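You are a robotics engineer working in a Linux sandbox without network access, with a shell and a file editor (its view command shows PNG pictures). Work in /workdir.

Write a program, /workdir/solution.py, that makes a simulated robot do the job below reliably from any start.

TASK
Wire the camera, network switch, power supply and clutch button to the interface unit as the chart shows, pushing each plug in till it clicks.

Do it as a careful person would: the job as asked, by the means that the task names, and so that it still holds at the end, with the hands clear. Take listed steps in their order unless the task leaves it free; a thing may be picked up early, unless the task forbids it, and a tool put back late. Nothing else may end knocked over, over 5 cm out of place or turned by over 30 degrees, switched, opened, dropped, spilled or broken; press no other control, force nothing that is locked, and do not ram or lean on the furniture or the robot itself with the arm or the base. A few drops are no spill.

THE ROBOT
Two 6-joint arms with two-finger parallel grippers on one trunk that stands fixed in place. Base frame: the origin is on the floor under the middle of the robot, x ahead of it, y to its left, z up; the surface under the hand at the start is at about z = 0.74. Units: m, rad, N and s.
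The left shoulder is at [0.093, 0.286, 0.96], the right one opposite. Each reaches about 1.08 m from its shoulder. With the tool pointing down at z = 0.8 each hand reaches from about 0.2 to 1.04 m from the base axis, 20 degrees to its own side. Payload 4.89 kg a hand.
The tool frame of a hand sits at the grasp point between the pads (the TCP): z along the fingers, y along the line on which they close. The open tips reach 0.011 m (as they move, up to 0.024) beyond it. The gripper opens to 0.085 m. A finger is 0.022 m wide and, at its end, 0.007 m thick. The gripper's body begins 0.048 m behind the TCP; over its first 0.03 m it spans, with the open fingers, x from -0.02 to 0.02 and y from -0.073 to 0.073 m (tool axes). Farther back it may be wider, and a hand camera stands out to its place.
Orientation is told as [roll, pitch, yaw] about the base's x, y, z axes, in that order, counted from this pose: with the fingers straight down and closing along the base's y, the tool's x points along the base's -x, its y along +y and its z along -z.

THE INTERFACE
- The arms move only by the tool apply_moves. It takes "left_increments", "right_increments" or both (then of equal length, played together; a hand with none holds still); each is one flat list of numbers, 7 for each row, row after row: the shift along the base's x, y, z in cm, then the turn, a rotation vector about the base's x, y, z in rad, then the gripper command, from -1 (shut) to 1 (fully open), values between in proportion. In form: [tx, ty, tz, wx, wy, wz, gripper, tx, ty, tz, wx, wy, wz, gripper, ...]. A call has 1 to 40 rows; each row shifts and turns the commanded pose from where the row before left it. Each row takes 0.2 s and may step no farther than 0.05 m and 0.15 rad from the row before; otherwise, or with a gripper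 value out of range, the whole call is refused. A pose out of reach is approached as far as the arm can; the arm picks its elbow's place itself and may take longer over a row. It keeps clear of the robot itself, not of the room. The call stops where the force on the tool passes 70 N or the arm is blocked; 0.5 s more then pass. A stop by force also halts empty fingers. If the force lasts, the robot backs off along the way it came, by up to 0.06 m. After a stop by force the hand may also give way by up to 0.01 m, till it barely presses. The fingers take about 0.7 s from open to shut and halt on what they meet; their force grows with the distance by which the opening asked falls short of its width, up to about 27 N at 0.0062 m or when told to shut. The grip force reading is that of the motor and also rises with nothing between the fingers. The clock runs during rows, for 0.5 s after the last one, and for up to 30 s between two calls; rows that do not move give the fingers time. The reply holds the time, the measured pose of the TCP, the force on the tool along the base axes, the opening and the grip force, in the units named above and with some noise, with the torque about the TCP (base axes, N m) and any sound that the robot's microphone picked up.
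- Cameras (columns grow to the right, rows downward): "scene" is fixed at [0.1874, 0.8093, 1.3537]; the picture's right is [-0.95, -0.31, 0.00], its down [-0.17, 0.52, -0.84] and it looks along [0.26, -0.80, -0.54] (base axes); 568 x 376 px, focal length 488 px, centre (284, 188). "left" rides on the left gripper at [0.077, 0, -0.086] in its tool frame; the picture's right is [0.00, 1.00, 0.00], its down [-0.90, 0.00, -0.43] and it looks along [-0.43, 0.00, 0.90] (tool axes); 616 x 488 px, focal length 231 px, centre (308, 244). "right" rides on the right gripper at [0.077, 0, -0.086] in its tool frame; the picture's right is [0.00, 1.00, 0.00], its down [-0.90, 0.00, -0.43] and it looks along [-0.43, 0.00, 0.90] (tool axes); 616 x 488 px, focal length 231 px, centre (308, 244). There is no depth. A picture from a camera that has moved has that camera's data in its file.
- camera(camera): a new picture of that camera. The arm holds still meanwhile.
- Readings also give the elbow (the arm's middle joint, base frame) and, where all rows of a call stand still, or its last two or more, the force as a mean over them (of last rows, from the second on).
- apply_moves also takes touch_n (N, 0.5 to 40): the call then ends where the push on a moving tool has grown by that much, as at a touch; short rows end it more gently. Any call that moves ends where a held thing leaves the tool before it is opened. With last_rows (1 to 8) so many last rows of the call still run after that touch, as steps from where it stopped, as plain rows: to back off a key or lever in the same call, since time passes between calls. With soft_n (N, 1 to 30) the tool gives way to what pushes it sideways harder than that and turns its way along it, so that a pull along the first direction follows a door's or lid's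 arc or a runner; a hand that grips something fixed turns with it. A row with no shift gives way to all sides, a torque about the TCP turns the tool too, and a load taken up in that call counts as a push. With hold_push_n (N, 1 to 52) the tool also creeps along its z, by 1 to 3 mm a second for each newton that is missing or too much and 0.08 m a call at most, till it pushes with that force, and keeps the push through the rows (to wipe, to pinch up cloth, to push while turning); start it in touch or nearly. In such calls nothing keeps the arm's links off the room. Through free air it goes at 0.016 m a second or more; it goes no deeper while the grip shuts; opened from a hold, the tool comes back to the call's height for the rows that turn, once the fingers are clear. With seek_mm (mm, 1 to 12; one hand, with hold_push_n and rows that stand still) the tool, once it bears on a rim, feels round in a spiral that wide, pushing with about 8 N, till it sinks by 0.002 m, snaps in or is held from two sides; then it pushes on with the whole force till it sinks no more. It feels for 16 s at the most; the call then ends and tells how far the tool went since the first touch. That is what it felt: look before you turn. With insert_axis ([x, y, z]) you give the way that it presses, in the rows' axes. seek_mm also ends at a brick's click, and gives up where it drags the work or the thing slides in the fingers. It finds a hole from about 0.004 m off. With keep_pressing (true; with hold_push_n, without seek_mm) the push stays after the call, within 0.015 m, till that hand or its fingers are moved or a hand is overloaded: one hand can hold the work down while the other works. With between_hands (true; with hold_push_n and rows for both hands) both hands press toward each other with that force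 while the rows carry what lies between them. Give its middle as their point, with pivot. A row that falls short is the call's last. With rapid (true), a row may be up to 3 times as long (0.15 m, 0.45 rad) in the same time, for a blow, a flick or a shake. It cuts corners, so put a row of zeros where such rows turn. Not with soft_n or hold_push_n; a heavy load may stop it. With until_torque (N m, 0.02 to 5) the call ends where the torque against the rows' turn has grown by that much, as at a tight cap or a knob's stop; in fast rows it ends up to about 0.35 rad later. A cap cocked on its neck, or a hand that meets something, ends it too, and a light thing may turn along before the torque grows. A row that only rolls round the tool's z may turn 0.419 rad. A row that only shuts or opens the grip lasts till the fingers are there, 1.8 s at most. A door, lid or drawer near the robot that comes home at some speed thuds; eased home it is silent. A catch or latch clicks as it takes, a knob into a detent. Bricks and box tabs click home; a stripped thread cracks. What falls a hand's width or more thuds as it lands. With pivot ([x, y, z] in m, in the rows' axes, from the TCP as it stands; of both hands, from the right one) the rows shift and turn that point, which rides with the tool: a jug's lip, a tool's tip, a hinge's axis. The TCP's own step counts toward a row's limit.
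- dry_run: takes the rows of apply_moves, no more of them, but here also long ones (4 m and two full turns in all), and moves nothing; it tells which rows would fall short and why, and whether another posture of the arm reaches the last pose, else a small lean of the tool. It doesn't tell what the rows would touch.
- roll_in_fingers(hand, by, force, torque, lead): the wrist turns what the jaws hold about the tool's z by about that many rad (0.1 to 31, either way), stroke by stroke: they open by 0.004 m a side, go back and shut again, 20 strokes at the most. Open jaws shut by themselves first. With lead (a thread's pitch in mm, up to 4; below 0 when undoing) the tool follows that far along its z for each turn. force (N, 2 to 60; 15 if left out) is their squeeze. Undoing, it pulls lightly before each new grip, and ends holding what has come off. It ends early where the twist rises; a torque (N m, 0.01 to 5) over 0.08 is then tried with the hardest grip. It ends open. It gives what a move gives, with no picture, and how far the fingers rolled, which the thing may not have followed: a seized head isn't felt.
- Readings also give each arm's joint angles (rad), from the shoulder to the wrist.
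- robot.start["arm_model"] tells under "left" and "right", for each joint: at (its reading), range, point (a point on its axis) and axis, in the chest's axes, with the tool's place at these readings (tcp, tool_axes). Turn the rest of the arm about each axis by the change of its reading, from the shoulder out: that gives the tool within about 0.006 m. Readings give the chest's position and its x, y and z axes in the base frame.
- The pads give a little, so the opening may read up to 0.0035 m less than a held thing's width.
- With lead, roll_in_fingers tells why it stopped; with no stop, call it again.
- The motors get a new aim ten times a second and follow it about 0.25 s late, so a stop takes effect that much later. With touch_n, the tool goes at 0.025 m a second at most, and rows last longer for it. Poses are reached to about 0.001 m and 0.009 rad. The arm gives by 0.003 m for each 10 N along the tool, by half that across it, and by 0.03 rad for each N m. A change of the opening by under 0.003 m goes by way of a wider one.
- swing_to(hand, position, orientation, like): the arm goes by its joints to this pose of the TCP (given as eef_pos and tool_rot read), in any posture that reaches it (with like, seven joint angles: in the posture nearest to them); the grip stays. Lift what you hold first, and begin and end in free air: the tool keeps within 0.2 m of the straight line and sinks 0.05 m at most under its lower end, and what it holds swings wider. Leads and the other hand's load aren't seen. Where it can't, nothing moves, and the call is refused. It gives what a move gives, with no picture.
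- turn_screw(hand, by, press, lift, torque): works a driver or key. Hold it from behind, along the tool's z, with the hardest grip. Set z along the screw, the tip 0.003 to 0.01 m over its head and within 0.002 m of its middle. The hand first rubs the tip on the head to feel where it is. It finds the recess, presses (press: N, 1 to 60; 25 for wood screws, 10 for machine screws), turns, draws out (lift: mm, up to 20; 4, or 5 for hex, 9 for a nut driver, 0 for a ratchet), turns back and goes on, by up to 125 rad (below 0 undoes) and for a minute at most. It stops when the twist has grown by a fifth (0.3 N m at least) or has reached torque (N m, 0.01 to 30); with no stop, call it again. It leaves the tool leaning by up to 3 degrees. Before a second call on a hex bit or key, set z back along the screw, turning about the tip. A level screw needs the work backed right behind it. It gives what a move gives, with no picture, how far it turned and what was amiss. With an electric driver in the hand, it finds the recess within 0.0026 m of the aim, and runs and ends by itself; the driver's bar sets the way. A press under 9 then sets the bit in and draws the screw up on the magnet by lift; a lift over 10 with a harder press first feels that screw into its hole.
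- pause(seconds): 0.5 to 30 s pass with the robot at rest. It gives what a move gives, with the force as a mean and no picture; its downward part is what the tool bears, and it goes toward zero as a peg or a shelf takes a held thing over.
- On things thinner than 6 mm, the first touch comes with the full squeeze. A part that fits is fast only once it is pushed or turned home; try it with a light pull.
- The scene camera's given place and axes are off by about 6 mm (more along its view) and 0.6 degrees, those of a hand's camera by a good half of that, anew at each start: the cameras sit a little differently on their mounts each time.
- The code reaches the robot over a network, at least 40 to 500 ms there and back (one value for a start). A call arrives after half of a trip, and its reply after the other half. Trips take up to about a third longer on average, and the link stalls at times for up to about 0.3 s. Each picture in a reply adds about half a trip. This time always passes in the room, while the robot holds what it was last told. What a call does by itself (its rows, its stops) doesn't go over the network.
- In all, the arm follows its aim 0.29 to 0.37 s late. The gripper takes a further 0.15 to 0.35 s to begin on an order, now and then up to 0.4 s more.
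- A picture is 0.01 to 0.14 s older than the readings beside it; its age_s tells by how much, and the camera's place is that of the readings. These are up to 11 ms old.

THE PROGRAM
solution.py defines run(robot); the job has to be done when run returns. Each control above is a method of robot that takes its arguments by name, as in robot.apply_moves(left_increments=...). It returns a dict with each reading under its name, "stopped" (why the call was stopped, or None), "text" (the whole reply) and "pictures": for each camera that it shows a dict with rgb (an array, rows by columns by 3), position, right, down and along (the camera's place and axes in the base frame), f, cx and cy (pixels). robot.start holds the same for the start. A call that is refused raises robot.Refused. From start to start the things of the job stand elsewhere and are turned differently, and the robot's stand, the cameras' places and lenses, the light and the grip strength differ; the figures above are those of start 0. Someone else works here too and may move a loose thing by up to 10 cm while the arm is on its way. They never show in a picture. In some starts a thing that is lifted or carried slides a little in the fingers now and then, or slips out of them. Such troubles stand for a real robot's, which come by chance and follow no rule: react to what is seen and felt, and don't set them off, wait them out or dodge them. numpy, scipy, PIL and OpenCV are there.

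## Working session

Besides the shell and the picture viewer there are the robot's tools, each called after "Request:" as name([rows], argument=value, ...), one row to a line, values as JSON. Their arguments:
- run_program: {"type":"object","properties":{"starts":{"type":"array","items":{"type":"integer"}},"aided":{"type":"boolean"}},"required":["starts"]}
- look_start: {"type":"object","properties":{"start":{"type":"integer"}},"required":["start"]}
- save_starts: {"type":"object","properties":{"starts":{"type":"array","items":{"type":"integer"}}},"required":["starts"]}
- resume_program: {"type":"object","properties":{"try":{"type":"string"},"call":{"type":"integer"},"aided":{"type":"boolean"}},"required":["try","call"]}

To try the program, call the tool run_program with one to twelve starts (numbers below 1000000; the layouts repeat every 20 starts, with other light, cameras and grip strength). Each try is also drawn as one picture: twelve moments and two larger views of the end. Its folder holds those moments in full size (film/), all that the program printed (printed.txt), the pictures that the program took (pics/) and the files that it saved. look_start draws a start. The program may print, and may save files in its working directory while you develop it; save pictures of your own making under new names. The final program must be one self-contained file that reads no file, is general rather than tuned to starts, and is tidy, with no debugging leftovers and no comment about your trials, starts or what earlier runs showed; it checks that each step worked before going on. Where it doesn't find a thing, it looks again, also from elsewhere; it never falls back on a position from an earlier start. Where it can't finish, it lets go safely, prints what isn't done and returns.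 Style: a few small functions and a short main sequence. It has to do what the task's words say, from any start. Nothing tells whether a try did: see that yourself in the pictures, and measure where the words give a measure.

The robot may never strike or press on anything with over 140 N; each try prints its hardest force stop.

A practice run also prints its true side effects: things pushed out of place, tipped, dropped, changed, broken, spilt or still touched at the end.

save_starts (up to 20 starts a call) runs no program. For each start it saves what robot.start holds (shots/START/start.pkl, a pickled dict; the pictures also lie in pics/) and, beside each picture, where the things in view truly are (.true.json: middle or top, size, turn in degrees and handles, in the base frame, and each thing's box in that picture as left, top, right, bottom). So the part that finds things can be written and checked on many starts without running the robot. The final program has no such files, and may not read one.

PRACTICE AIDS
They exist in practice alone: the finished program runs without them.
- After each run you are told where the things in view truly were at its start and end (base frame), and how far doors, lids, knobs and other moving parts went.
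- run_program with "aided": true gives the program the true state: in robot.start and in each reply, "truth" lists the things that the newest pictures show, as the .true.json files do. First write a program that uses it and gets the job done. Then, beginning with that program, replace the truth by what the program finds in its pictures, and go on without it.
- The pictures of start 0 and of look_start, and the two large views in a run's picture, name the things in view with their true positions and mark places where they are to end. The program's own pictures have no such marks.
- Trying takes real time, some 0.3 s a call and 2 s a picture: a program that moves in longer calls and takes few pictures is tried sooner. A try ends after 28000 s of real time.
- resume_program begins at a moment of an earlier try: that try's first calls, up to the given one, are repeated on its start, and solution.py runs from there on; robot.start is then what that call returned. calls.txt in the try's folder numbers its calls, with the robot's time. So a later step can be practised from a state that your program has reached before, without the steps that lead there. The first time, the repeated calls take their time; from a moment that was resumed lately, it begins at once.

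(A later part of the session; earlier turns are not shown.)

```bash
cd /workdir && cat src/e_job.py
```

```text
# ---------------------------------------------------------------- the bench

def locate_sockets(hands):
    """Find all eight sockets and calibrate both hand cameras on them."""
    left, right = hands["left"], hands["right"]
    left.park()
    for x, y in ((0.45, -0.05), (0.4, 0.1), (0.5, -0.2)):
        sockets = find_unit(right.look_from(np.array([x, y, 0.94]), (0, 0.5, 0)))
        if sockets:
            break
    middle = np.mean(list(sockets.values()), 0)
    views = []
    for hand, sign in ((right, -1), (left, 1)):
        hand.move(middle + [-0.1, sign * 0.05, 0.16], (0, 0.5, 0))
        for offset, angles in (((-0.09, 0.0, 0.09), (0, 0.5, 0)),
                               ((-0.075, 0.0, 0.06), (0.6, 0.5, 0)),
                               ((-0.075, 0.0, 0.06), (0, 0.55, 0.5)),
                               ((-0.075, 0.0, 0.06), (-0.6, 0.5, 0)),
                               ((-0.075, 0.0, 0.06), (0, 0.55, -0.5)),
                               ((-0.055, sign * 0.052, 0.035), (0, 0.2, 0))):
            views.append((hand.side, hand.look_from(middle + offset, angles)))
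        for y in (0.2, 0.325):
            views.append((hand.side, hand.look_from(middle + [-0.06, sign * y, 0.045], (0, 0.3, 0))))
            colour = {0.2: ("red", "yellow"), 0.325: ("green", "blue")}[y][sign > 0]
            sockets[colour, "device"] = find_device(views[-1][1], colour, sockets[colour, "unit"])
        views.append((hand.side, hand.look_from(middle + [-0.1, sign * 0.25, 0.08], (0, 0.5, 0))))
        hand.park()
    mounts = {side: hand.mount for side, hand in hands.items()}
    for _ in range(3):
        sightings = adjust(views, sockets, mounts)
    log('sightings', len(sightings), np.sort([s[2] for s in sightings])[[len(sightings)//2,-2,-1]], [sum(s[1]==k for s in sightings) for k in sockets], mounts, np.array(list(sockets.values())).T)
    for side, hand in hands.items():
        hand.mount = mounts[side]
    return sockets


class Bench:
    """The hands, the sockets, which of these hold their plug, and the places where a grip has failed."""

    def __init__(self, hands, sockets):
        self.hands, self.sockets, self.seated, self.failed = hands, sockets, set(), []
        self.face_x, self.middle_y = np.mean(list(sockets.values()), 0)[:2]

    def hands_for(self, y):
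        """Both hands in turn, first the one that is better placed for work at y; the other waits aside."""
        busy_left = self.hands["right"].parked - self.hands["left"].parked
        for side in ("left", "right") if y + 0.07 * busy_left > 0 else ("right", "left"):
            self.hands[OTHER[side]].park()
            yield self.hands[side]

    def look_from(self, place, angles):
        return next(self.hands_for(place[1])).look_from(np.array(place), angles, 0.085)

    def allows(self, grip):
        """Whether the grip is a new one and keeps the hand off the devices and the seated plugs."""
        x, y, z = grip.hand_points().T
        ahead, height = x - self.face_x, z - TABLE_Z
        camera_post = abs(y - self.sockets["blue", "device"][1]) < 0.05
        hits = (ahead > -0.004) & (height < np.where(camera_post, 0.19, 0.095))
        for key in self.seated:
            hits |= (ahead > -0.048) & (abs(y - self.sockets[key][1]) < 0.014) & (z < SOCKET_Z + 0.012)
        return not hits.any() and all(np.linalg.norm(grip.pad - pad) > 0.008 for pad in self.failed)

    def off_table(self, points, clear):
        """How far the points lie outside the safe part of the table, which ends `clear` before the devices."""
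        x, y = points[:, 0] - self.face_x, points[:, 1] - self.middle_y
        return np.max([x + clear, -0.23 - x, abs(y) - 0.36, 0 * x], 0)

    def loose_plugs(self, view, colour, centre, radius):
        plugs = find_plugs(view, colour, self.face_x, centre, radius)
        seated = [view.project(self.sockets[key] - BODY / 2 * X) for key in self.seated if key[0] == colour]
        return [plug for plug in plugs if all(np.linalg.norm(view.project(plug.middle) - s) > 15 for s in seated)]


def search(bench, colour, count):
    """Look over the table for that many loose plugs."""
    plugs = []
    for x, y, z in ((-0.12, 0, 0.22), (-0.1, -0.2, 0.2), (-0.1, 0.2, 0.21), (-0.22, 0, 0.2)):
        view = bench.look_from((bench.face_x + x, bench.middle_y + y, TABLE_Z + z), (0, 0, 0))
        for plug in sorted(bench.loose_plugs(view, colour, view.place, 0.4), key=lambda p: -p.match):
            if all(np.linalg.norm(plug.middle - known.middle) > 0.015 for known in plugs):
                plugs.append(plug)
                check('survey', plug)
        if len(plugs) >= count:
            break
    return plugs[:count]


def suits_unit(bench, plug):
    """How well a plug suits the unit's socket: best if its cable bends toward the device, so no loop forms."""
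    toward = np.sign(bench.sockets[plug.colour, "device"][1] - bench.middle_y)
    bend = trace_cable(plug.view, plug, LENGTH[plug.colour] / 2 + 0.03)[-1][1] - plug.yaw
    log('  bend', plug.middle, bend)
    return 10 * plug.middle[0] - toward * bend


def fenced_in(bench, plug):
    """Whether another lead runs over the plug or between it and its sockets."""
    x, y, _ = (Clutter(plug.view, plug.colour).foreign - plug.middle).T
    side = np.sign(bench.sockets[plug.colour, "device"][1] - bench.middle_y)
    return ((abs(x) < 0.008) & (side * y > -0.03) & (side * (y + plug.middle[1] - bench.middle_y) < 0.04)).sum() > 10


def look_down_on(bench, plug):
    """The plug as it shows from straight above, or None."""
    x, y, _ = plug.middle
    near_post = x > bench.face_x - 0.12 and y > bench.sockets["blue", "device"][1] - 0.13
    view = bench.look_from((x + 0.055, y, TABLE_Z + (0.22 if near_post else 0.14)), (0, -0.2, 0))
    plugs = bench.loose_plugs(view, plug.colour, plug.middle, 0.05)
    return min(plugs, key=lambda p: np.linalg.norm(p.middle - plug.middle), default=None)


def windings(yaw):
    """The wrist can come to a heading that is nearly backward by either way round."""
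    return [yaw] if abs(yaw) < 2.2 else [yaw, yaw - np.copysign(2 * np.pi, yaw)]


# ---------------------------------------------------------------- freeing a plug

def open_place(bench, clutter, plug, cable):
    """Where to draw the last point of this stretch of cable, so that the plug trails onto open table."""
    (start, yaw), length = cable[-1], 0.03 + 0.006 * (len(cable) - 1)
    moved = cKDTree([plug.tip, plug.front, plug.middle] + [point for point, _ in cable])
    things = np.concatenate([clutter.foreign, clutter.things[moved.query(clutter.things)[0] > 0.018]])
    ways, distances = (part.ravel() for part in np.meshgrid(np.linspace(-1.5, 1.5, 21), np.arange(0.05, 0.17, 0.01)))
    goals = start - heading(yaw + ways) * distances[:, None]
    yaws = np.arctan2(*(plug.middle - goals).T[1::-1])
    ends = goals + heading(yaws) * length
    room = np.min([cKDTree(things).query(ends + heading(yaws) * s)[0] for s in (-0.015, 0, 0.02)], 0)
    scores = (np.minimum(room, 0.035) - 0.05 * distances - 0.02 * np.maximum(abs(yaws) - 1.6, 0)
              - bench.off_table(ends, 0.08) - 10 * bench.off_table(goals, 0.06))
    return goals[scores.argmax()], yaws[scores.argmax()]


def pinches(bench, clutter, point, yaw, tilts):
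    """The free grips on a cable at this point, for these pairs of lean and roll."""
    for (lean, roll), facing in product(tilts, sorted((wrap(yaw), wrap(yaw + np.pi)), key=abs)):
        grip = Grip(point, (facing, lean, roll), 0.018, depth=0.004)
        if bench.allows(grip) and not clutter.hinders(grip, 0.008, 0):
            yield grip


def drags(bench, plug):
    """Ways to draw the plug onto open table, those that pinch near it first: each a grip and a path."""
    clutter, cable = Clutter(plug.view, plug.colour), trace_cable(plug.view, plug, 0.24)
    for k, (point, yaw) in enumerate(cable):
        rolls = () if k else (0.3, -0.3, 0.5, -0.5)
        for grip in pinches(bench, clutter, point, yaw, [(0, 0), (0.35, 0)] + [(0, roll) for roll in rolls]):
            goal, goal_yaw = open_place(bench, clutter, plug, cable[:k + 1])
            log('-- pinch', k, len(cable), grip.pad, grip.angles, '->', goal, goal_yaw)
            end = Grip(goal, grip.angles + [wrap(goal_yaw - yaw), 0, 0], grip.width, depth=0.001)
            yield grip, [(end.place + 0.016 * Z, end.angles), end.pose], []


def lifts(bench, plug):
    """Ways to lift a lead by its middle till it hangs free, and to lay it down with its plugs in the open."""
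    half = LENGTH[plug.colour] / 2 - BODY - 0.015
    spot = plug.middle - plug.ahead * half / 2
    for _ in range(2):
        view = bench.look_from((min(spot[0], bench.face_x - 0.12), spot[1], TABLE_Z + 0.22), (0, 0, 0))
        cable = trace_cable(view, plug, half + 0.1)
        spot = cable[min(int(half / 0.006), len(cable) - 1)][0] + 0.05 * plug.ahead
    log('-- traced', len(cable), half / 0.006, spot)
    clutter, goal = Clutter(view, plug.colour), np.array([bench.face_x - 0.18, bench.middle_y - 0.01, TABLE_Z])
    along = plug.middle - cable[:int(half / 0.006) - 8][-1][0]
    spots = [(abs(0.006 * k - half), clutter.room(point), point, yaw) for k, (point, yaw) in enumerate(cable)]
    spots = [spot for spot in spots if spot[0] < 0.1 and spot[1] > 0.022]
    for off, _, point, yaw in sorted(spots, key=lambda spot: spot[0] - 3 * min(spot[1], 0.045)):
        for grip in pinches(bench, clutter, point, yaw, [(0, 0), (0.35, 0)]):
            reach, hang = half + 0.02, half + 0.065 + off
            angles = grip.angles + [wrap(-np.pi / 2 - np.arctan2(along[1], along[0])), 0, 0]
            top = np.array([min(point[0], bench.face_x - 0.13), point[1], TABLE_Z + hang + 0.08])
            laying = (-0.06, hang + 0.08), (-0.05, hang), (0.8 * reach, hang / 2), (reach, 0.05)
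            log('-- lifts', off, _, grip.angles, angles)
            yield grip, [(top, grip.angles)], [(goal + y * Y + z * Z, angles) for y, z in laying]


def move_lead(bench, ways):
    """Pinch the cable and take it along the first of the ways that a hand can go; tells whether one could."""
    ways = list(islice(ways, 4))
    for hand in bench.hands_for(np.mean([ways[0][0].pad[1], ways[0][1][-1][0][1]])) if ways else ():
        for grip, pulling, laying in ways:
            if hand.reaches(grip.above, grip.pose, *pulling, *laying):
                log('-- drag', hand.side, grip.pad, grip.angles, len(laying))
                hand.move(*grip.above, grip.width)
                if grip.take(hand) and hand.opening > 0.0005:
                    hand.move(hand.place + 0.018 * Z, step=0.01)
                    if not hand.follow(pulling, step=0.005, touch_n=4):
                        hand.move(np.array([*hand.place[:2], min(hand.place[2], TABLE_Z + 0.05)]), step=0.015)
                    elif laying:
                        hand.follow(laying, step=0.015)
                        snap()
                bench.failed.append(grip.pad)
                hand.let_go(grip.width)
                return True
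    return False


# ---------------------------------------------------------------- plugging in

HELD = np.array([0.002, 0.0005, 0.002, 0.01, 0.15, 0.02])


def body_grip(plug, lean, yaw=0.0):
    """The grip on a plug's body; of the wrist's windings it takes the one nearest to `yaw`."""
    angles = yaw + wrap(plug.yaw - yaw), lean, 0
    return Grip(plug.front - plug.ahead * PAD_BACK, angles, WIDTH[plug.colour] + 0.011)


def choose_grip(bench, plug, key):
    """A hand and a grip on the plug's body that is free, within reach and fit for this socket, or None."""
    clutter, socket = Clutter(plug.view, plug.colour), Plug(plug.colour, bench.sockets[key], np.eye(3))
    leans = (0.3, 0.45) if key == ("blue", "device") else (0.1, 0.3, 0.45)
    grips = [grip for yaw, lean in product(windings(plug.yaw), leans) for grip in [body_grip(plug, lean, yaw)]
             if bench.allows(grip) and not clutter.hinders(grip, WIDTH[plug.colour], PAD_BACK + PIN[plug.colour])]
    for hand in bench.hands_for((plug.middle[1] + socket.front[1]) / 2) if grips else ():
        for grip in grips:
            seat = body_grip(socket, grip.angles[1])
            if hand.reaches(grip.above, grip.pose, grip.above, seat.above, seat.pose):
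                return hand, grip
    return None


def pick(bench, hand, plug, grip):
    """Take the plug; gives it as it sits in the tool's frame, or None."""
    hand.move(*grip.above, grip.width)
    seen = fit_plug([hand.look_from(grip.place + 0.05 * Z, grip.angles)], plug, LYING)
    check('close', seen)
    if seen.match < 0.6 or np.linalg.norm(seen.middle - plug.middle) > 0.005:
        return None
    yaw, lean, _ = grip.angles
    grip = body_grip(seen, lean, yaw)
    if not grip.take(hand) or abs(hand.opening - WIDTH[plug.colour]) > 0.002:
        bench.failed.append(grip.pad)
        hand.let_go(grip.width)
        return None
    axes = hand.axes @ tool_axes(0, lean, 0).T
    held = Plug(plug.colour, seen.front - axes[:, 1] * ((seen.front - hand.place) @ axes[:, 1]), axes)
    return held.carried(hand.pose, (np.zeros(3), np.eye(3)))


def carry(hand, goal, angles, height):
    """Lift the plug, and take it at this height over the table to above the goal."""
    start, end = (np.array([*place[:2], TABLE_Z + height]) for place in (hand.place, goal))
    return (hand.move(hand.place + 0.03 * Z, step=0.01)
            and hand.follow([(start + 0.25 * (end - start), hand.angles), (end, angles)], step=0.025))


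def as_held(hand, held):
    """The plug in the tool's frame as the camera shows it, or None if it has slid too far."""
    expected = held.carried((np.zeros(3), np.eye(3)), hand.pose)
    seen = fit_plug([hand.look()], expected, HELD)
    check('carried', expected)
    check('fit', seen)
    slip = np.linalg.norm(seen.tip - expected.tip)
    log('slip', slip, (seen.tip - expected.tip), np.arcsin(seen.ahead[2]))
    if seen.match < 0.7 or slip > 0.009 or seen.ahead @ expected.ahead < np.cos(0.2):
        return None
    return held if slip < 0.0045 else seen.carried(hand.pose, (np.zeros(3), np.eye(3)))


def push_home(hand, touch, colour):
    """Push on from `touch`, where the plug's tip meets the socket; feel for the hole if it bears on the rim."""
    hand.heard.discard("snap")
    hand.move(touch + 0.006 * X, step=0.002, touch_n=6)
    if hand.place[0] - touch[0] > 0.003 and "snap" not in hand.heard:
        hand.move(touch + (PIN[colour] + 0.009) * X, step=0.002, touch_n=17)
    if "snap" not in hand.heard:
        hand.move(rest=3, hold_push_n=18, seek_mm=5, insert_axis=[1, 0, 0])
    log('depth', hand.place - touch, hand.heard)
    return "snap" in hand.heard


def insert(hand, held, socket, angles):
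    """Come down before the socket, check how the plug sits and push it in; tells whether it clicked."""
    touch = socket - tool_axes(*angles) @ held.tip
    if not hand.move(touch - 0.04 * X + 0.01 * Z, angles, step=0.02) or hand.opening < THICK - 0.003:
        return False
    held = as_held(hand, held)
    if held is None:
        return False
    touch = socket - tool_axes(*angles) @ held.tip
    return hand.settle(touch - 0.005 * X, angles, 0.0008) and push_home(hand, touch, held.colour)


def put_back(hand, grip):
    """Lay the plug down at the grip's place, if it is still in the fingers."""
    hand.move(hand.place - 0.03 * X * (hand.place[2] < TRAVEL_Z), step=0.01)
    hand.rise()
    if hand.opening > 0.002:
        hand.move(*grip.above, step=0.025)
        hand.move(grip.place + 0.03 * Z, step=0.025)
        hand.move(grip.place + 0.002 * Z, step=0.004, touch_n=4)
    hand.let_go(grip.width)


def plug_in(bench, hand, grip, plug, key):
    socket, angles = bench.sockets[key], (0, grip.angles[1], 0)
    height = 0.2 if any(colour == plug.colour for colour, _ in bench.seated) else 0.1
    held = pick(bench, hand, plug, grip)
    if held is None:
        hand.rise()
    elif (carry(hand, socket - tool_axes(*angles) @ held.tip - 0.06 * X, angles, height)
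          and insert(hand, held, socket, angles)):
        bench.seated.add(key)
        hand.let_go(grip.width)
    else:
        put_back(hand, grip)


def work_on(bench, plug, key):
    """Plug this end in, or else draw it clear; tells whether either could be tried."""
    plug = look_down_on(bench, plug)
    if plug is None:
        return False
    check('above', plug)
    choice = choose_grip(bench, plug, key)
    log('=====', key, 'BLOCKED' if choice is None else (choice[0].side, choice[1].angles))
    if choice is None:
        return move_lead(bench, drags(bench, plug))
    plug_in(bench, *choice, plug, key)
    return True


def wire(bench, colour):
    for attempt in range(ATTEMPTS):
        keys = [(colour, end) for end in ("unit", "device") if (colour, end) not in bench.seated]
        if not keys:
            return
        state(bench)
        plugs = sorted(search(bench, colour, len(keys)), key=lambda plug: -suits_unit(bench, plug))
        buried = (WIDTH[colour] == THICK and len(keys) == 2 and attempt < 3
                  and (len(plugs) < 2 or any(fenced_in(bench, plug) for plug in plugs)))
        if not (buried and any(move_lead(bench, lifts(bench, plug)) for plug in plugs)):
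            any(work_on(bench, plug, key) for plug, key in zip(plugs, keys))


def inspect(bench):
    """Look at each plug that has clicked in, and strike off those that have come out again."""
    for key in sorted(bench.seated, key=lambda key: bench.sockets[key][1]):
        socket = bench.sockets[key]
        hand = next(bench.hands_for(socket[1]))
        if hand.parked:
            hand.move(socket + [-0.1, 0, 0.16], (0, 0, 0), 0.06)
        view = hand.look_from(socket + [-0.06, 0, 0.085], (0, 0.1, 0), 0.06)
        seen = fit_plug([view], Plug(key[0], socket, np.eye(3)), np.array([0.004, 0.001, 0.0003, 0.01, 0.01, 0.03]))
        log('inspect', key, round(seen.match, 2), (seen.front - socket) * 1000)
        check('seat', seen)
        if seen.match < 0.6:
            bench.seated.remove(key)


ATTEMPTS = 5


def run(robot):
    hands = {side: Hand(robot, side) for side in ("left", "right")}
    bench = Bench(hands, locate_sockets(hands))
    for _ in range(1):
        for colour in DEVICE:
            wire(bench, colour)
        # inspect(bench)
        if len(bench.seated) == len(bench.sockets):
            break
    for hand in hands.values():
        hand.park()
    print("Not plugged:", set(bench.sockets) - bench.seated)
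```

```bash
cd /workdir && cat src/z_debug.py tools/ev.sh tools/pm.py; ls exp tools runs
```

```text
# ==== DEBUG
import time, pickle
np.set_printoptions(precision=4, suppress=True, linewidth=200)
_LOG = open('log.txt', 'w'); _T = {'t0': time.time(), 'n': 0, 'time': 0}
def log(*a):
    print(*a, file=_LOG, flush=True)
def check(tag, plug):
    ts = [t for t in (_T.get('truth') or []) if t['name'] == plug.colour + ' plug']
    mid = plug.front + plug.ahead * (PIN[plug.colour] - 0.04) / 2
    txt = f"  ?{tag} {plug.colour} at {np.round(mid,4)} yaw {np.degrees(plug.yaw):.0f} pitch {np.degrees(np.arcsin(plug.ahead[2])):.1f} m {plug.match:.2f}"
    if ts:
        t = min(ts, key=lambda t: np.linalg.norm(t['centre'] - mid))
        txt += f" ERR {np.round((mid - t['centre']) @ turn(plug.yaw*Z) * 1000, 1)} yaw {(np.degrees(plug.yaw) - 90 - t['yaw'] + 180) % 360 - 180:.0f} true tilt {t.get('tilt')} z {t.get('foot_top_z')}"
    log(txt)
def state(bench):
    log('STATE', _T['n'], repr(dict(sockets={k: v.round(5).tolist() for k, v in bench.sockets.items()}, mounts={k: h.mount.round(5).tolist() for k, h in bench.hands.items()}, seated=bench.seated, parked={k: h.parked for k, h in bench.hands.items()})))
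def snap():
    _T['robot'].camera(camera='scene')
def restore(robot, st):
    hands = {side: Hand(robot, side) for side in ("left", "right")}
    for k, h in hands.items():
        h.mount = np.array(st['mounts'][k]); h.parked = st['parked'][k]
    bench = Bench(hands, {k: np.array(v) for k, v in st['sockets'].items()}); bench.seated = set(st['seated'])
    return bench
class _Spy:
    def __init__(s, robot):
        s.robot = robot; s.Refused = robot.Refused
        s.start = robot.start if 'left_eef_pos' in robot.start else robot.pause(seconds=0.5)
    def __getattr__(s, name):
        def call(**kw):
            r = getattr(s.robot, name)(**kw); _T['n'] += 1
            if name == 'camera':
                t = r.get('truth'); _T['truth'] = t['things'] if isinstance(t, dict) else t
                _T['pic'] = _T.get('pic', 0) + 1
                log(f"#{_T['n']} PIC{_T['pic']} {kw['camera']}")
            elif name == 'apply_moves':
                sd = 'left' if 'left_increments' in kw else 'right'
                opts = {k: v for k, v in kw.items() if 'increments' not in k}
                notes = [l[:110] for l in r['text'].split('\n') if l.startswith(('heard', 'stopped', 'the ', sd + ' hand'))]
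                log(f"#{_T['n']} t{r['time_s']:.0f}/{time.time()-_T['t0']:.0f} {sd[0]} n{len(kw[sd+'_increments'])//7}", r[sd+'_eef_pos'], r[sd+'_tool_rot'], 'F', r.get(sd+'_mean force', r[sd+'_contact_force']), 'op', r[sd+'_opening'], opts or '', *notes)
            elif name == 'dry_run' and 'short' in r['text']:
                log(f"#{_T['n']} dry", r['text'][:120])
            return r
        return call
_run = run
def run(robot):
    _T['robot'] = _Spy(robot)
    _run(_T['robot'])
#!/bin/bash
# events of a run
grep -E "=====|^-- (drag|lift|traced|lost|flip)|^depth|^slip|^inspect|PIC|left the tool|pop|out of reach|dry|!!" runs/$1*/log.txt | awk '/PIC/{p=$2; next} {print p, substr($0,1,125)}' | sed -n "${2:-1},${3:-400}p"
"""python3 tools/pm.py runprefix cols scale n1 n2 ...  -> v/a.png  (n = PIC number in log)"""
import sys, glob
sys.path.insert(0, '/workdir/tools')
from PIL import Image, ImageDraw
def pics(run):
    d = sorted(glob.glob(f'/workdir/runs/{run}*'))[0]
    return [p for p in sorted(glob.glob(d + '/pics/*.png'), key=lambda p: int(p.split('/')[-1].split('_')[0])) if not p.split('/')[-1].startswith('000')]
if __name__ == '__main__':
    run, cols, scale = sys.argv[1], int(sys.argv[2]), float(sys.argv[3])
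    P = pics(run); ims = []
    for a in sys.argv[4:]:
        crop = a.endswith('c'); n = int(a.rstrip('c'))
        im = Image.open(P[n - 1 if n > 0 else n]).convert('RGB')
        if crop: im = im.crop((154, 170, 462, 414))
        im = im.resize((int(616 * scale), int(488 * scale)), Image.LANCZOS)
        ImageDraw.Draw(im).text((4, 4), a, fill=(255, 255, 255)); ims.append(im)
    w, h = ims[0].size
    out = Image.new('RGB', (w * min(cols, len(ims)), h * ((len(ims) + cols - 1) // cols)))
    for k, im in enumerate(ims): out.paste(im, (w * (k % cols), h * (k // cols)))
    out.save('/workdir/v/a.png')
exp:
r0.py

runs:
002_start13
003_start0
004_start0
005_start0
006_start0
007_start0
008_start0
009_start0
010_start0
011_start1
012_start0
012_start1
012_start4
013_start0
014_start0
014_start2
014_start5
015_start12
015_start2
015_start5
015_start7

tools:
base.py
ev.sh
mont.py
pic.py
pm.py
t_col.py
t_col2.py
t_lens.py
t_plug.py
t_sock.py
```

```bash
cd /workdir && tools/ev.sh 015_start5 | grep -v "slip\|lifts\|dry"; echo; tools/ev.sh 015_start7 | grep -v "slip\|lifts\|dry"; echo; tools/ev.sh 015_start2 | grep -v "slip\|lifts\|dry"; ls runs/015_start5; cat /tmp/ortho.py | head -50
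```

```text
PIC21 ===== ('yellow', 'unit') BLOCKED
PIC21 -- drag right [ 0.5532 -0.0666  0.743 ] [-1.2026  0.35    0.    ] 0
PIC23 ===== ('yellow', 'unit') ('right', array([2.0673, 0.1   , 0.    ]))
PIC25 depth [ 0.0124  0.0002 -0.0002] {'snap'}
PIC27 ===== ('yellow', 'device') ('left', array([1.8283, 0.1   , 0.    ]))
PIC29 depth [ 0.0115 -0.0002  0.    ] {'snap'}
PIC31 ===== ('blue', 'unit') ('left', array([1.3641, 0.1   , 0.    ]))
PIC33 depth [ 0.0082 -0.0001  0.0006] {'snap'}
PIC35 ===== ('blue', 'device') ('left', array([1.2172, 0.3   , 0.    ]))
PIC37 depth [ 0.0095  0.0001 -0.0003] {'snap'}
PIC39 ===== ('red', 'unit') ('left', array([-1.5031,  0.1   ,  0.    ]))
PIC41 depth [ 0.0106 -0.0006  0.0024] {'snap'}
PIC60 -- traced 16 45.833333333333336 [0.5201 0.3357 0.743 ]
PIC62 -- traced 62 45.833333333333336 [0.3986 0.4589 0.743 ]
PIC62 -- drag left [0.3756 0.5039 0.743 ] [0.6117 0.     0.    ] 4
PIC65 ===== ('green', 'unit') ('left', array([-1.539,  0.1  ,  0.   ]))
PIC67 depth [ 0.0091 -0.0007  0.0017] set()
PIC69 ===== ('green', 'unit') ('left', array([-1.5628,  0.1   ,  0.    ]))
PIC71 depth [0.0075 0.     0.0028] set()
PIC73 ===== ('green', 'unit') ('left', array([-1.5639,  0.1   ,  0.    ]))
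PIC75 depth [0.0084 0.0003 0.0028] set()
PIC77 ===== ('green', 'unit') ('left', array([-1.5823,  0.1   ,  0.    ]))
PIC79 depth [ 0.0086 -0.0001  0.0033] set()

PIC21 ===== ('yellow', 'unit') ('left', array([1.0804, 0.1   , 0.    ]))
PIC23 depth [ 0.0162  0.0004 -0.0038] {'snap'}
PIC25 ===== ('yellow', 'device') ('left', array([-1.451,  0.1  ,  0.   ]))
PIC27 depth [ 0.0167  0.0003 -0.0032] {'snap'}
PIC29 ===== ('blue', 'unit') ('right', array([1.9096, 0.1   , 0.    ]))
PIC31 depth [0.0095 0.0004 0.0011] {'snap'}
PIC33 ===== ('blue', 'device') ('left', array([1.8091, 0.3   , 0.    ]))
PIC35 depth [0.0095 0.0002 0.003 ] {'snap'}
PIC38 -- traced 52 35.41666666666667 [0.2525 0.3186 0.743 ]
PIC40 -- traced 52 35.41666666666667 [0.2615 0.3239 0.743 ]
PIC41 ===== ('red', 'unit') BLOCKED
PIC41 -- drag left [0.3003 0.2078 0.743 ] [-1.3898  0.      0.    ] 0
PIC44 -- traced 52 35.41666666666667 [0.2225 0.3341 0.743 ]
PIC46 -- traced 52 35.41666666666667 [0.2185 0.3273 0.743 ]
PIC47 ===== ('red', 'unit') ('left', array([-1.2441,  0.1   ,  0.    ]))
PIC49 depth [0.0106 0.0004 0.0003] {'snap'}
PIC64 -- traced 62 45.833333333333336 [0.4577 0.3923 0.743 ]
PIC64 -- drag left [0.4258 0.4071 0.743 ] [1.5222 0.     0.    ] 4
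PIC67 ===== ('green', 'unit') BLOCKED
PIC67 -- drag left [0.3345 0.2406 0.743 ] [-1.5372  0.      0.    ] 0
PIC69 ===== ('green', 'unit') BLOCKED
PIC69 -- drag left [0.2853 0.2703 0.743 ] [1.8555 0.35   0.    ] 0
PIC71 ===== ('green', 'unit') BLOCKED
PIC71 -- drag left [0.3337 0.1782 0.743 ] [1.5369 0.     0.    ] 0
PIC73 ===== ('green', 'unit') ('left', array([-1.7167,  0.1   ,  0.    ]))
PIC75 depth [0.0137 0.0006 0.0004] {'snap'}

PIC21 ===== ('yellow', 'unit') BLOCKED
PIC21 -- drag right [ 0.5543 -0.2526  0.743 ] [0.9945 0.35   0.    ] 0
PIC23 ===== ('yellow', 'unit') BLOCKED
PIC23 -- drag right [ 0.5192 -0.2495  0.743 ] [0.9011 0.     0.    ] 0
PIC25 ===== ('yellow', 'unit') ('right', array([1.4183, 0.1   , 0.    ]))
PIC27 depth [0.0128 0.0002 0.0001] {'snap'}
PIC29 ===== ('yellow', 'device') ('right', array([0.532, 0.1  , 0.   ]))
PIC30 #119 t239/373 r n16 [0.5195, -0.136, 0.901] [0.002, -0.103, 0.534] F [-0.3, 0.2, 0.0] op 0.0  stopped in row 7 (right hand): 
PIC32 ===== ('yellow', 'device') ('right', array([0.3694, 0.1   , 0.    ]))
PIC34 depth [0.0132 0.0004 0.0009] {'snap'}
PIC36 ===== ('blue', 'unit') BLOCKED
PIC36 -- drag right [ 0.4543 -0.195   0.743 ] [-1.1761  0.      0.    ] 0
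PIC38 ===== ('blue', 'unit') ('right', array([2.1794, 0.1   , 0.    ]))
PIC40 depth [0.0092 0.0006 0.0002] {'snap'}
PIC42 ===== ('blue', 'device') ('right', array([1.1816, 0.3   , 0.    ]))
PIC44 depth [0.0113 0.0001 0.0053] {'snap'}
PIC47 -- traced 31 35.41666666666667 [0.4909 0.1237 0.743 ]
PIC49 -- traced 52 35.41666666666667 [0.4623 0.1673 0.743 ]
PIC49 -- drag left [0.456  0.2169 0.743 ] [-0.3018  0.      0.    ] 4
PIC52 ===== ('red', 'unit') ('right', array([-1.5626,  0.1   ,  0.    ]))
PIC54 depth [0.0102 0.0003 0.0001] {'snap'}
PIC56 ===== ('red', 'device') ('right', array([-1.1492,  0.1   ,  0.    ]))
PIC58 depth [ 0.0101  0.0011 -0.0006] {'snap'}
PIC61 -- traced 62 45.833333333333336 [0.5681 0.1497 0.743 ]
PIC61 -- drag left [0.5527 0.1799 0.743 ] [1.1022 0.35   0.    ] 4
PIC64 ===== ('green', 'unit') ('right', array([-1.8944,  0.1   ,  0.    ]))
PIC68 ===== ('green', 'unit') ('left', array([-2.7306,  0.1   ,  0.    ]))
PIC70 depth [0.0096 0.0002 0.0034] set()
PIC72 ===== ('green', 'unit') BLOCKED
PIC72 -- drag right [ 0.4874 -0.14    0.743 ] [-0.7628  0.      0.    ] 0
PIC74 ===== ('green', 'unit') BLOCKED
PIC75 ===== ('green', 'device') BLOCKED
PIC75 -- drag right [ 0.4625 -0.0954  0.743 ] [0.4434 0.     0.    ] 0
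calls.txt
film
film.png
log.txt
pics
printed.txt
solution.py
import sys,pickle,json,glob,numpy as np,cv2
exec(''.join(open(f'/workdir/src/{n}').read() for n in ('a_head.py','b_sockets.py','c_plugs.py')))
ims=[]
for s in range(20):
    st=pickle.load(open(f'/workdir/shots/{s}/start.pkl','rb'))
    pts=[]
    for f in glob.glob(f'/workdir/shots/{s}/pics/*.true.json'):
        d=json.load(open(f)); d=d['things'] if isinstance(d,dict) else d
        pts+=[t['centre'] for t in d if t['name'].endswith('lead')]
    c=np.mean(np.unique(pts,axis=0),0)
    t=grid(np.array([c[0],c[1],0.743]),-X,np.arange(-0.19,0.19,0.0025),-Y,np.arange(-0.5,0.5,0.0025))
    v=View(st['pictures']['scene'],np.zeros(6))
    im=np.clip(v.sample(v.balanced,t),0,255).astype(np.uint8)
    cv2.putText(im,str(s),(4,14),0,0.5,(255,255,255),1); ims.append(im)
out=np.vstack([np.hstack(ims[k:k+4]) for k in range(0,20,4)])
cv2.imwrite('/workdir/v/a.png',out[...,::-1])
```

```bash
cd /workdir && python3 /tmp/ortho.py && cp v/a.png v/ortho.png && python3 tools/pm.py 015_start5 3 0.8 38 39 41 42 43 44
```

```text
(no output)
```

View /workdir/v/ortho.png

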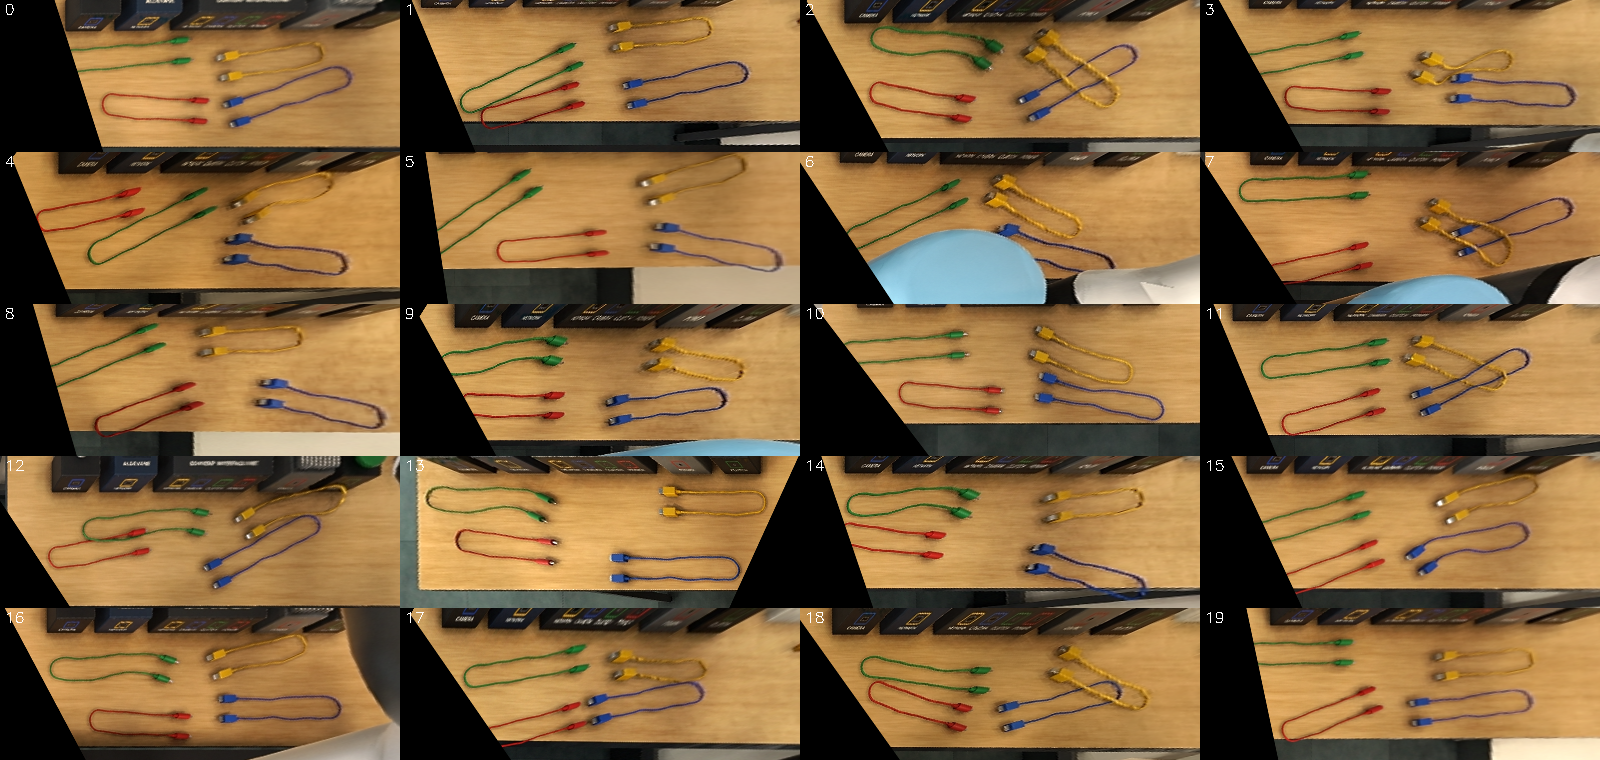

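View /workdir/v/a.png

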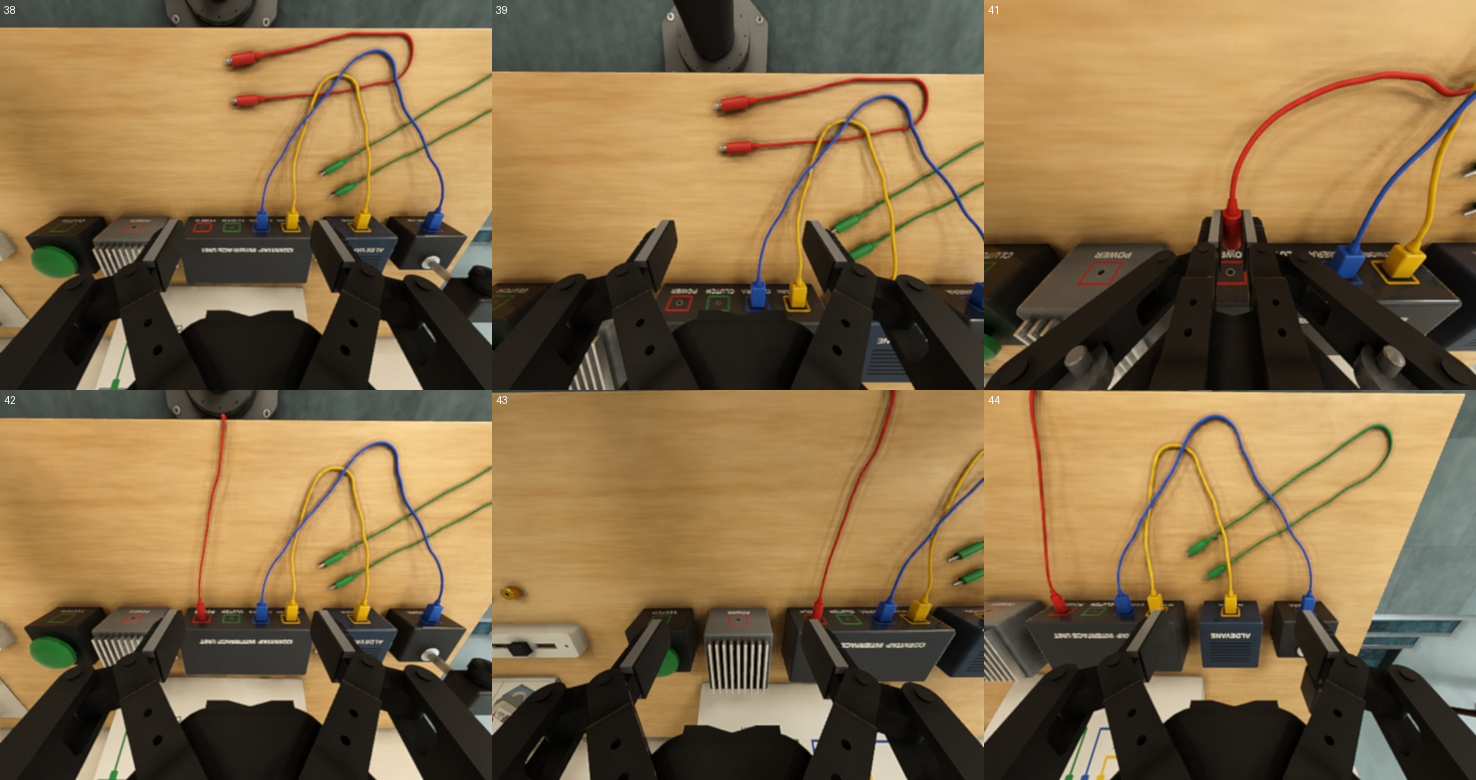

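View /workdir/runs/015_start5/film.png

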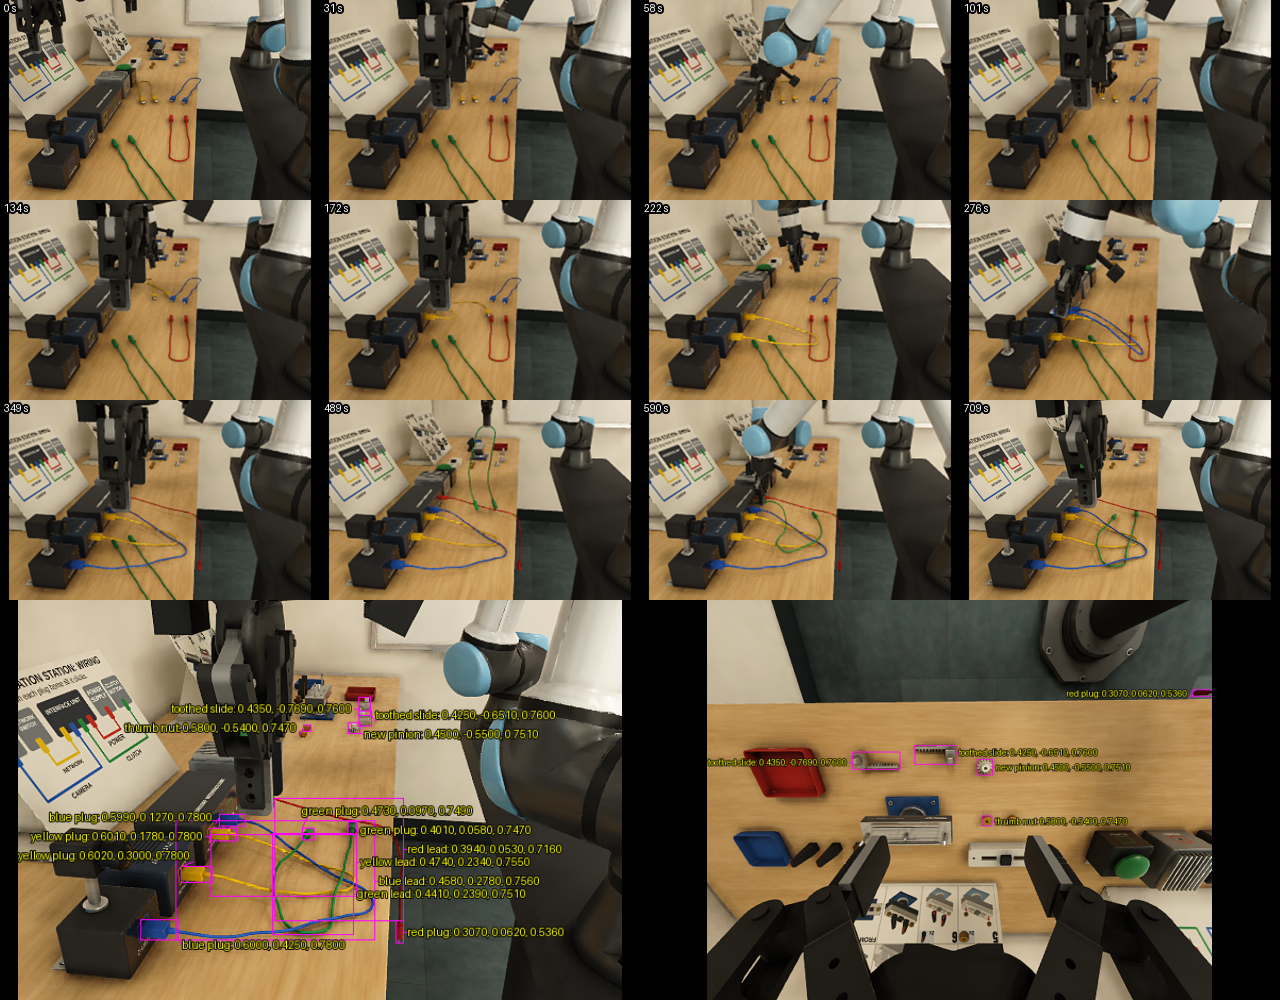

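```bash
cd /workdir && grep -n -A32 "PIC68 " runs/015_start5/log.txt | cut -c1-220 | grep -v STATE; python3 tools/pm.py 015_start5 3 0.8 63 65 66c 67c 71c 75c
```

```text
369:#277 PIC68 left
370-  ?survey green at [0.4106 0.0795 0.747 ] yaw -81 pitch -0.0 m 0.91 ERR [-0.4  0.7  0. ] yaw -0 true tilt 90 z [0.738, 0.756]
371-  ?survey green at [0.4701 0.1014 0.747 ] yaw -91 pitch -0.0 m 0.89 ERR [-0.4  1.1 -2. ] yaw -3 true tilt 81 z [0.737, 0.761]
372-  bend [0.4103 0.0815 0.747 ] -2.9999999999999996
373-  bend [0.4701 0.1034 0.747 ] 3.2000000000000006
374-#278 t562/1040 l n5 [0.525, 0.1041, 0.8807] [0.0, 0.199, -0.004] F [0.32, 0.24, -0.62] op 0.0849 
375-#279 PIC69 left
376-  ?above green at [0.4699 0.101  0.747 ] yaw -90 pitch -0.0 m 0.91 ERR [-0.   0.9 -2. ] yaw -2 true tilt 81 z [0.737, 0.761]
377-===== ('green', 'unit') ('left', array([-1.5628,  0.1   ,  0.    ]))
378-#281 t567/1047 l n17 [0.4692, 0.1093, 0.9003] [0.004, -0.098, -1.56] F [0.2, 0.5, -0.5] op 0.0252 
379-#282 t568/1049 l n5 [0.47, 0.1111, 0.8164] [0.002, -0.098, -1.559] F [0.24, 0.05, -0.36] op 0.0252 
380-#283 PIC70 left
381-  ?close green at [0.47   0.1016 0.747 ] yaw -90 pitch -0.1 m 0.92 ERR [-0.6  1.  -2. ] yaw -2 true tilt 81 z [0.737, 0.761]
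382-#284 t570/1051 l n2 [0.4698, 0.1106, 0.7875] [0.003, -0.098, -1.567] F [-1.0, 0.2, 0.4] op 0.0252 
383-#285 t571/1052 l n1 [0.4691, 0.1083, 0.7874] [0.003, -0.098, -1.567] F [0.5, -0.1, 0.1] op 0.0252 
384-#286 t572/1054 l n6 [0.4699, 0.1086, 0.7648] [0.003, -0.098, -1.567] F [-0.4, 0.1, 1.9] op 0.0252 {'touch_n': 4}
385-#287 t574/1057 l n2 [0.4699, 0.1086, 0.7652] [0.004, -0.1, -1.567] F [-0.38, -0.16, 0.93] op 0.0134 
386-#288 t576/1061 l n4 [0.4697, 0.108, 0.7949] [0.004, -0.098, -1.567] F [-0.1, 0.7, -0.5] op 0.0134 
387-#289 t580/1077 l n17 [0.5205, 0.0732, 0.8398] [0.002, -0.1, 0.0] F [-0.3, 0.4, 0.7] op 0.0134 
388-#290 t581/1081 l n2 [0.541, 0.0736, 0.8097] [0.002, -0.1, -0.002] F [-0.5, 0.1, 0.4] op 0.0134 
389-#291 PIC71 left
390-  ?carried green at [0.548  0.0736 0.7915] yaw -0 pitch 0.0 m 0.00 ERR [-0.  -0.4 -0.5] yaw -1 true tilt 81 z [0.78, 0.805]
391-  ?fit green at [0.5496 0.0741 0.7919] yaw 0 pitch -4.9 m 0.89 ERR [ 1.6  0.1 -0.1] yaw -1 true tilt 81 z [0.78, 0.805]
392-slip 0.0024475891986124303 [ 0.0015  0.0006 -0.0018] -0.08468664685285252
393-#292 t582/1088 l n3 [0.5763, 0.0745, 0.798] [0.002, -0.1, -0.002] F [0.3, 0.6, 0.0] op 0.0134 
394-#293 t584/1094 l n6 [0.5813, 0.0739, 0.7976] [0.002, -0.094, -0.002] F [-1.3, -0.5, -0.9] op 0.0134 {'touch_n': 6} stopped in row 6 (left hand): the force on the tool changed by as much as was asked; the commanded po
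395-#294 t590/1110 l n4 [0.5887, 0.074, 0.8012] [0.005, -0.075, -0.005] F [-8.0, 0.27, 1.08] op 0.0134 {'hold_push_n': 18, 'seek_mm': 5, 'insert_axis': [1, 0, 0]} the left tool went since the first touch: [0.0071, -0.000
396-depth [0.0075 0.     0.0028] set()
397-#295 t591/1113 l n4 [0.5581, 0.0742, 0.7998] [0.005, -0.073, -0.004] F [-0.2, 0.1, -0.6] op 0.0134 
398-#296 t592/1117 l n3 [0.5471, 0.0727, 0.8992] [0.005, -0.072, -0.003] F [-0.9, 0.1, -0.8] op 0.0134 
399-#297 t596/1129 l n15 [0.4712, 0.1078, 0.8997] [-0.002, -0.094, -1.564] F [-0.2, -0.1, 0.3] op 0.0134 
400-#298 t598/1135 l n5 [0.4711, 0.1071, 0.7961] [0.0, -0.094, -1.562] F [0.2, -0.2, 0.0] op 0.0134 
401-#299 t600/1141 l n8 [0.4714, 0.1074, 0.7662] [-0.002, -0.093, -1.562] F [-0.5, 0.7, -0.1] op 0.0134 {'touch_n': 4}
```

View /workdir/v/a.png

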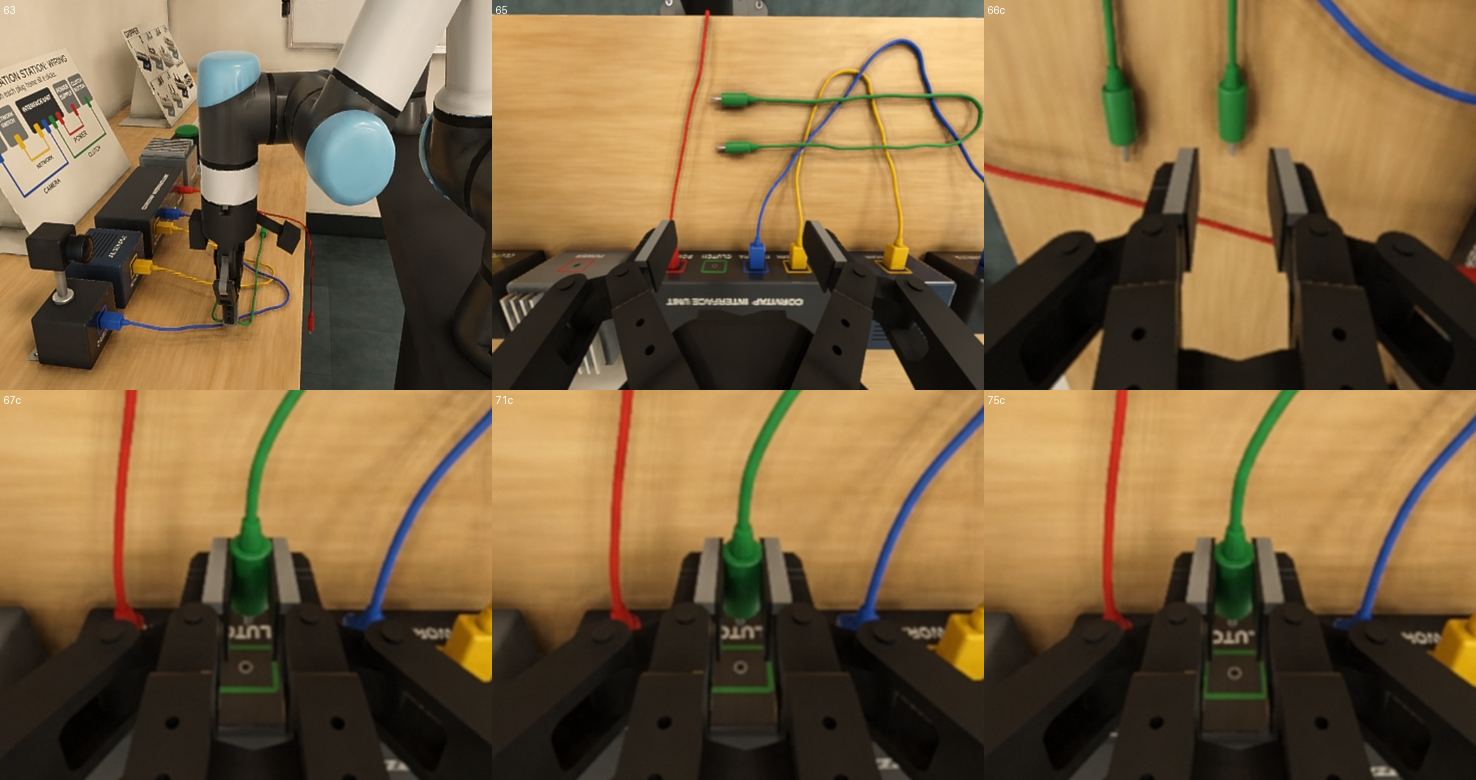

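```bash
cd /workdir && nproc; ls runs/015_start12/pics | wc -l; python3 tools/pm.py 015_start12 3 0.8 1 7 8 9 10 && cp v/a.png v/b.png; python3 tools/pm.py 015_start7 3 0.8 36 38 47 50 65 67; grep -n "dry" runs/015_start7/log.txt | cut -c1-200 | head -12
```

```text
2
44
199:#146 dry left hand would fall short: row 1, 2, 3 (row 1: the arm would meet the robot's body; short by 0.038 m and 0.0 rad; anoth
200:#147 dry left hand would fall short: row 2, 3, 4, 5, 6, 7, 8, 9, 12, 13 (row 2: the arm would meet the robot's body; short by 0.0
201:#148 dry left hand would fall short: row 1, 2, 3, 4, 9 (row 1: the arm would meet the robot's body; short by 0.06 m and 0.262 rad
202:#149 dry left hand would fall short: row 2, 3, 4, 5, 6, 7, 8, 9, 12, 13 (row 2: the arm would meet the robot's body; short by 0.0
204:#151 dry right hand would fall short: row 4, 5, 6, 7, 8 (row 4: the arm would meet the other arm; short by 0.152 m and 0.0 rad; a
205:#152 dry right hand would fall short: row 4, 5, 6, 7, 8, 9, 10, 11, 12, 13 (row 4: joint 6 at its end (1 is at the shoulder); sho
206:#153 dry right hand would fall short: row 4, 5, 6, 7, 8, 9, 12 (row 4: the arm would meet the other arm; short by 0.163 m and 0.0
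207:#154 dry right hand would fall short: row 4, 5, 6, 7, 8, 9, 10, 11, 12, 13 (row 4: joint 6 at its end (1 is at the shoulder); sho
217:#159 dry left hand would fall short: row 1, 2, 3 (row 1: the arm would meet the robot's body; short by 0.033 m and 0.035 rad; ano
218:#160 dry left hand would fall short: row 3, 4, 5, 6, 7, 8, 9, 12, 13 (row 3: the arm would meet the robot's body; short by 0.015 
219:#161 dry left hand would fall short: row 1, 2, 3, 4, 9 (row 1: the arm would meet the robot's body; short by 0.055 m and 0.262 ra
220:#162 dry left hand would fall short: row 2, 3, 4, 5, 6, 7, 8, 9, 12, 13 (row 2: the arm would meet the robot's body; short by 0.0
```

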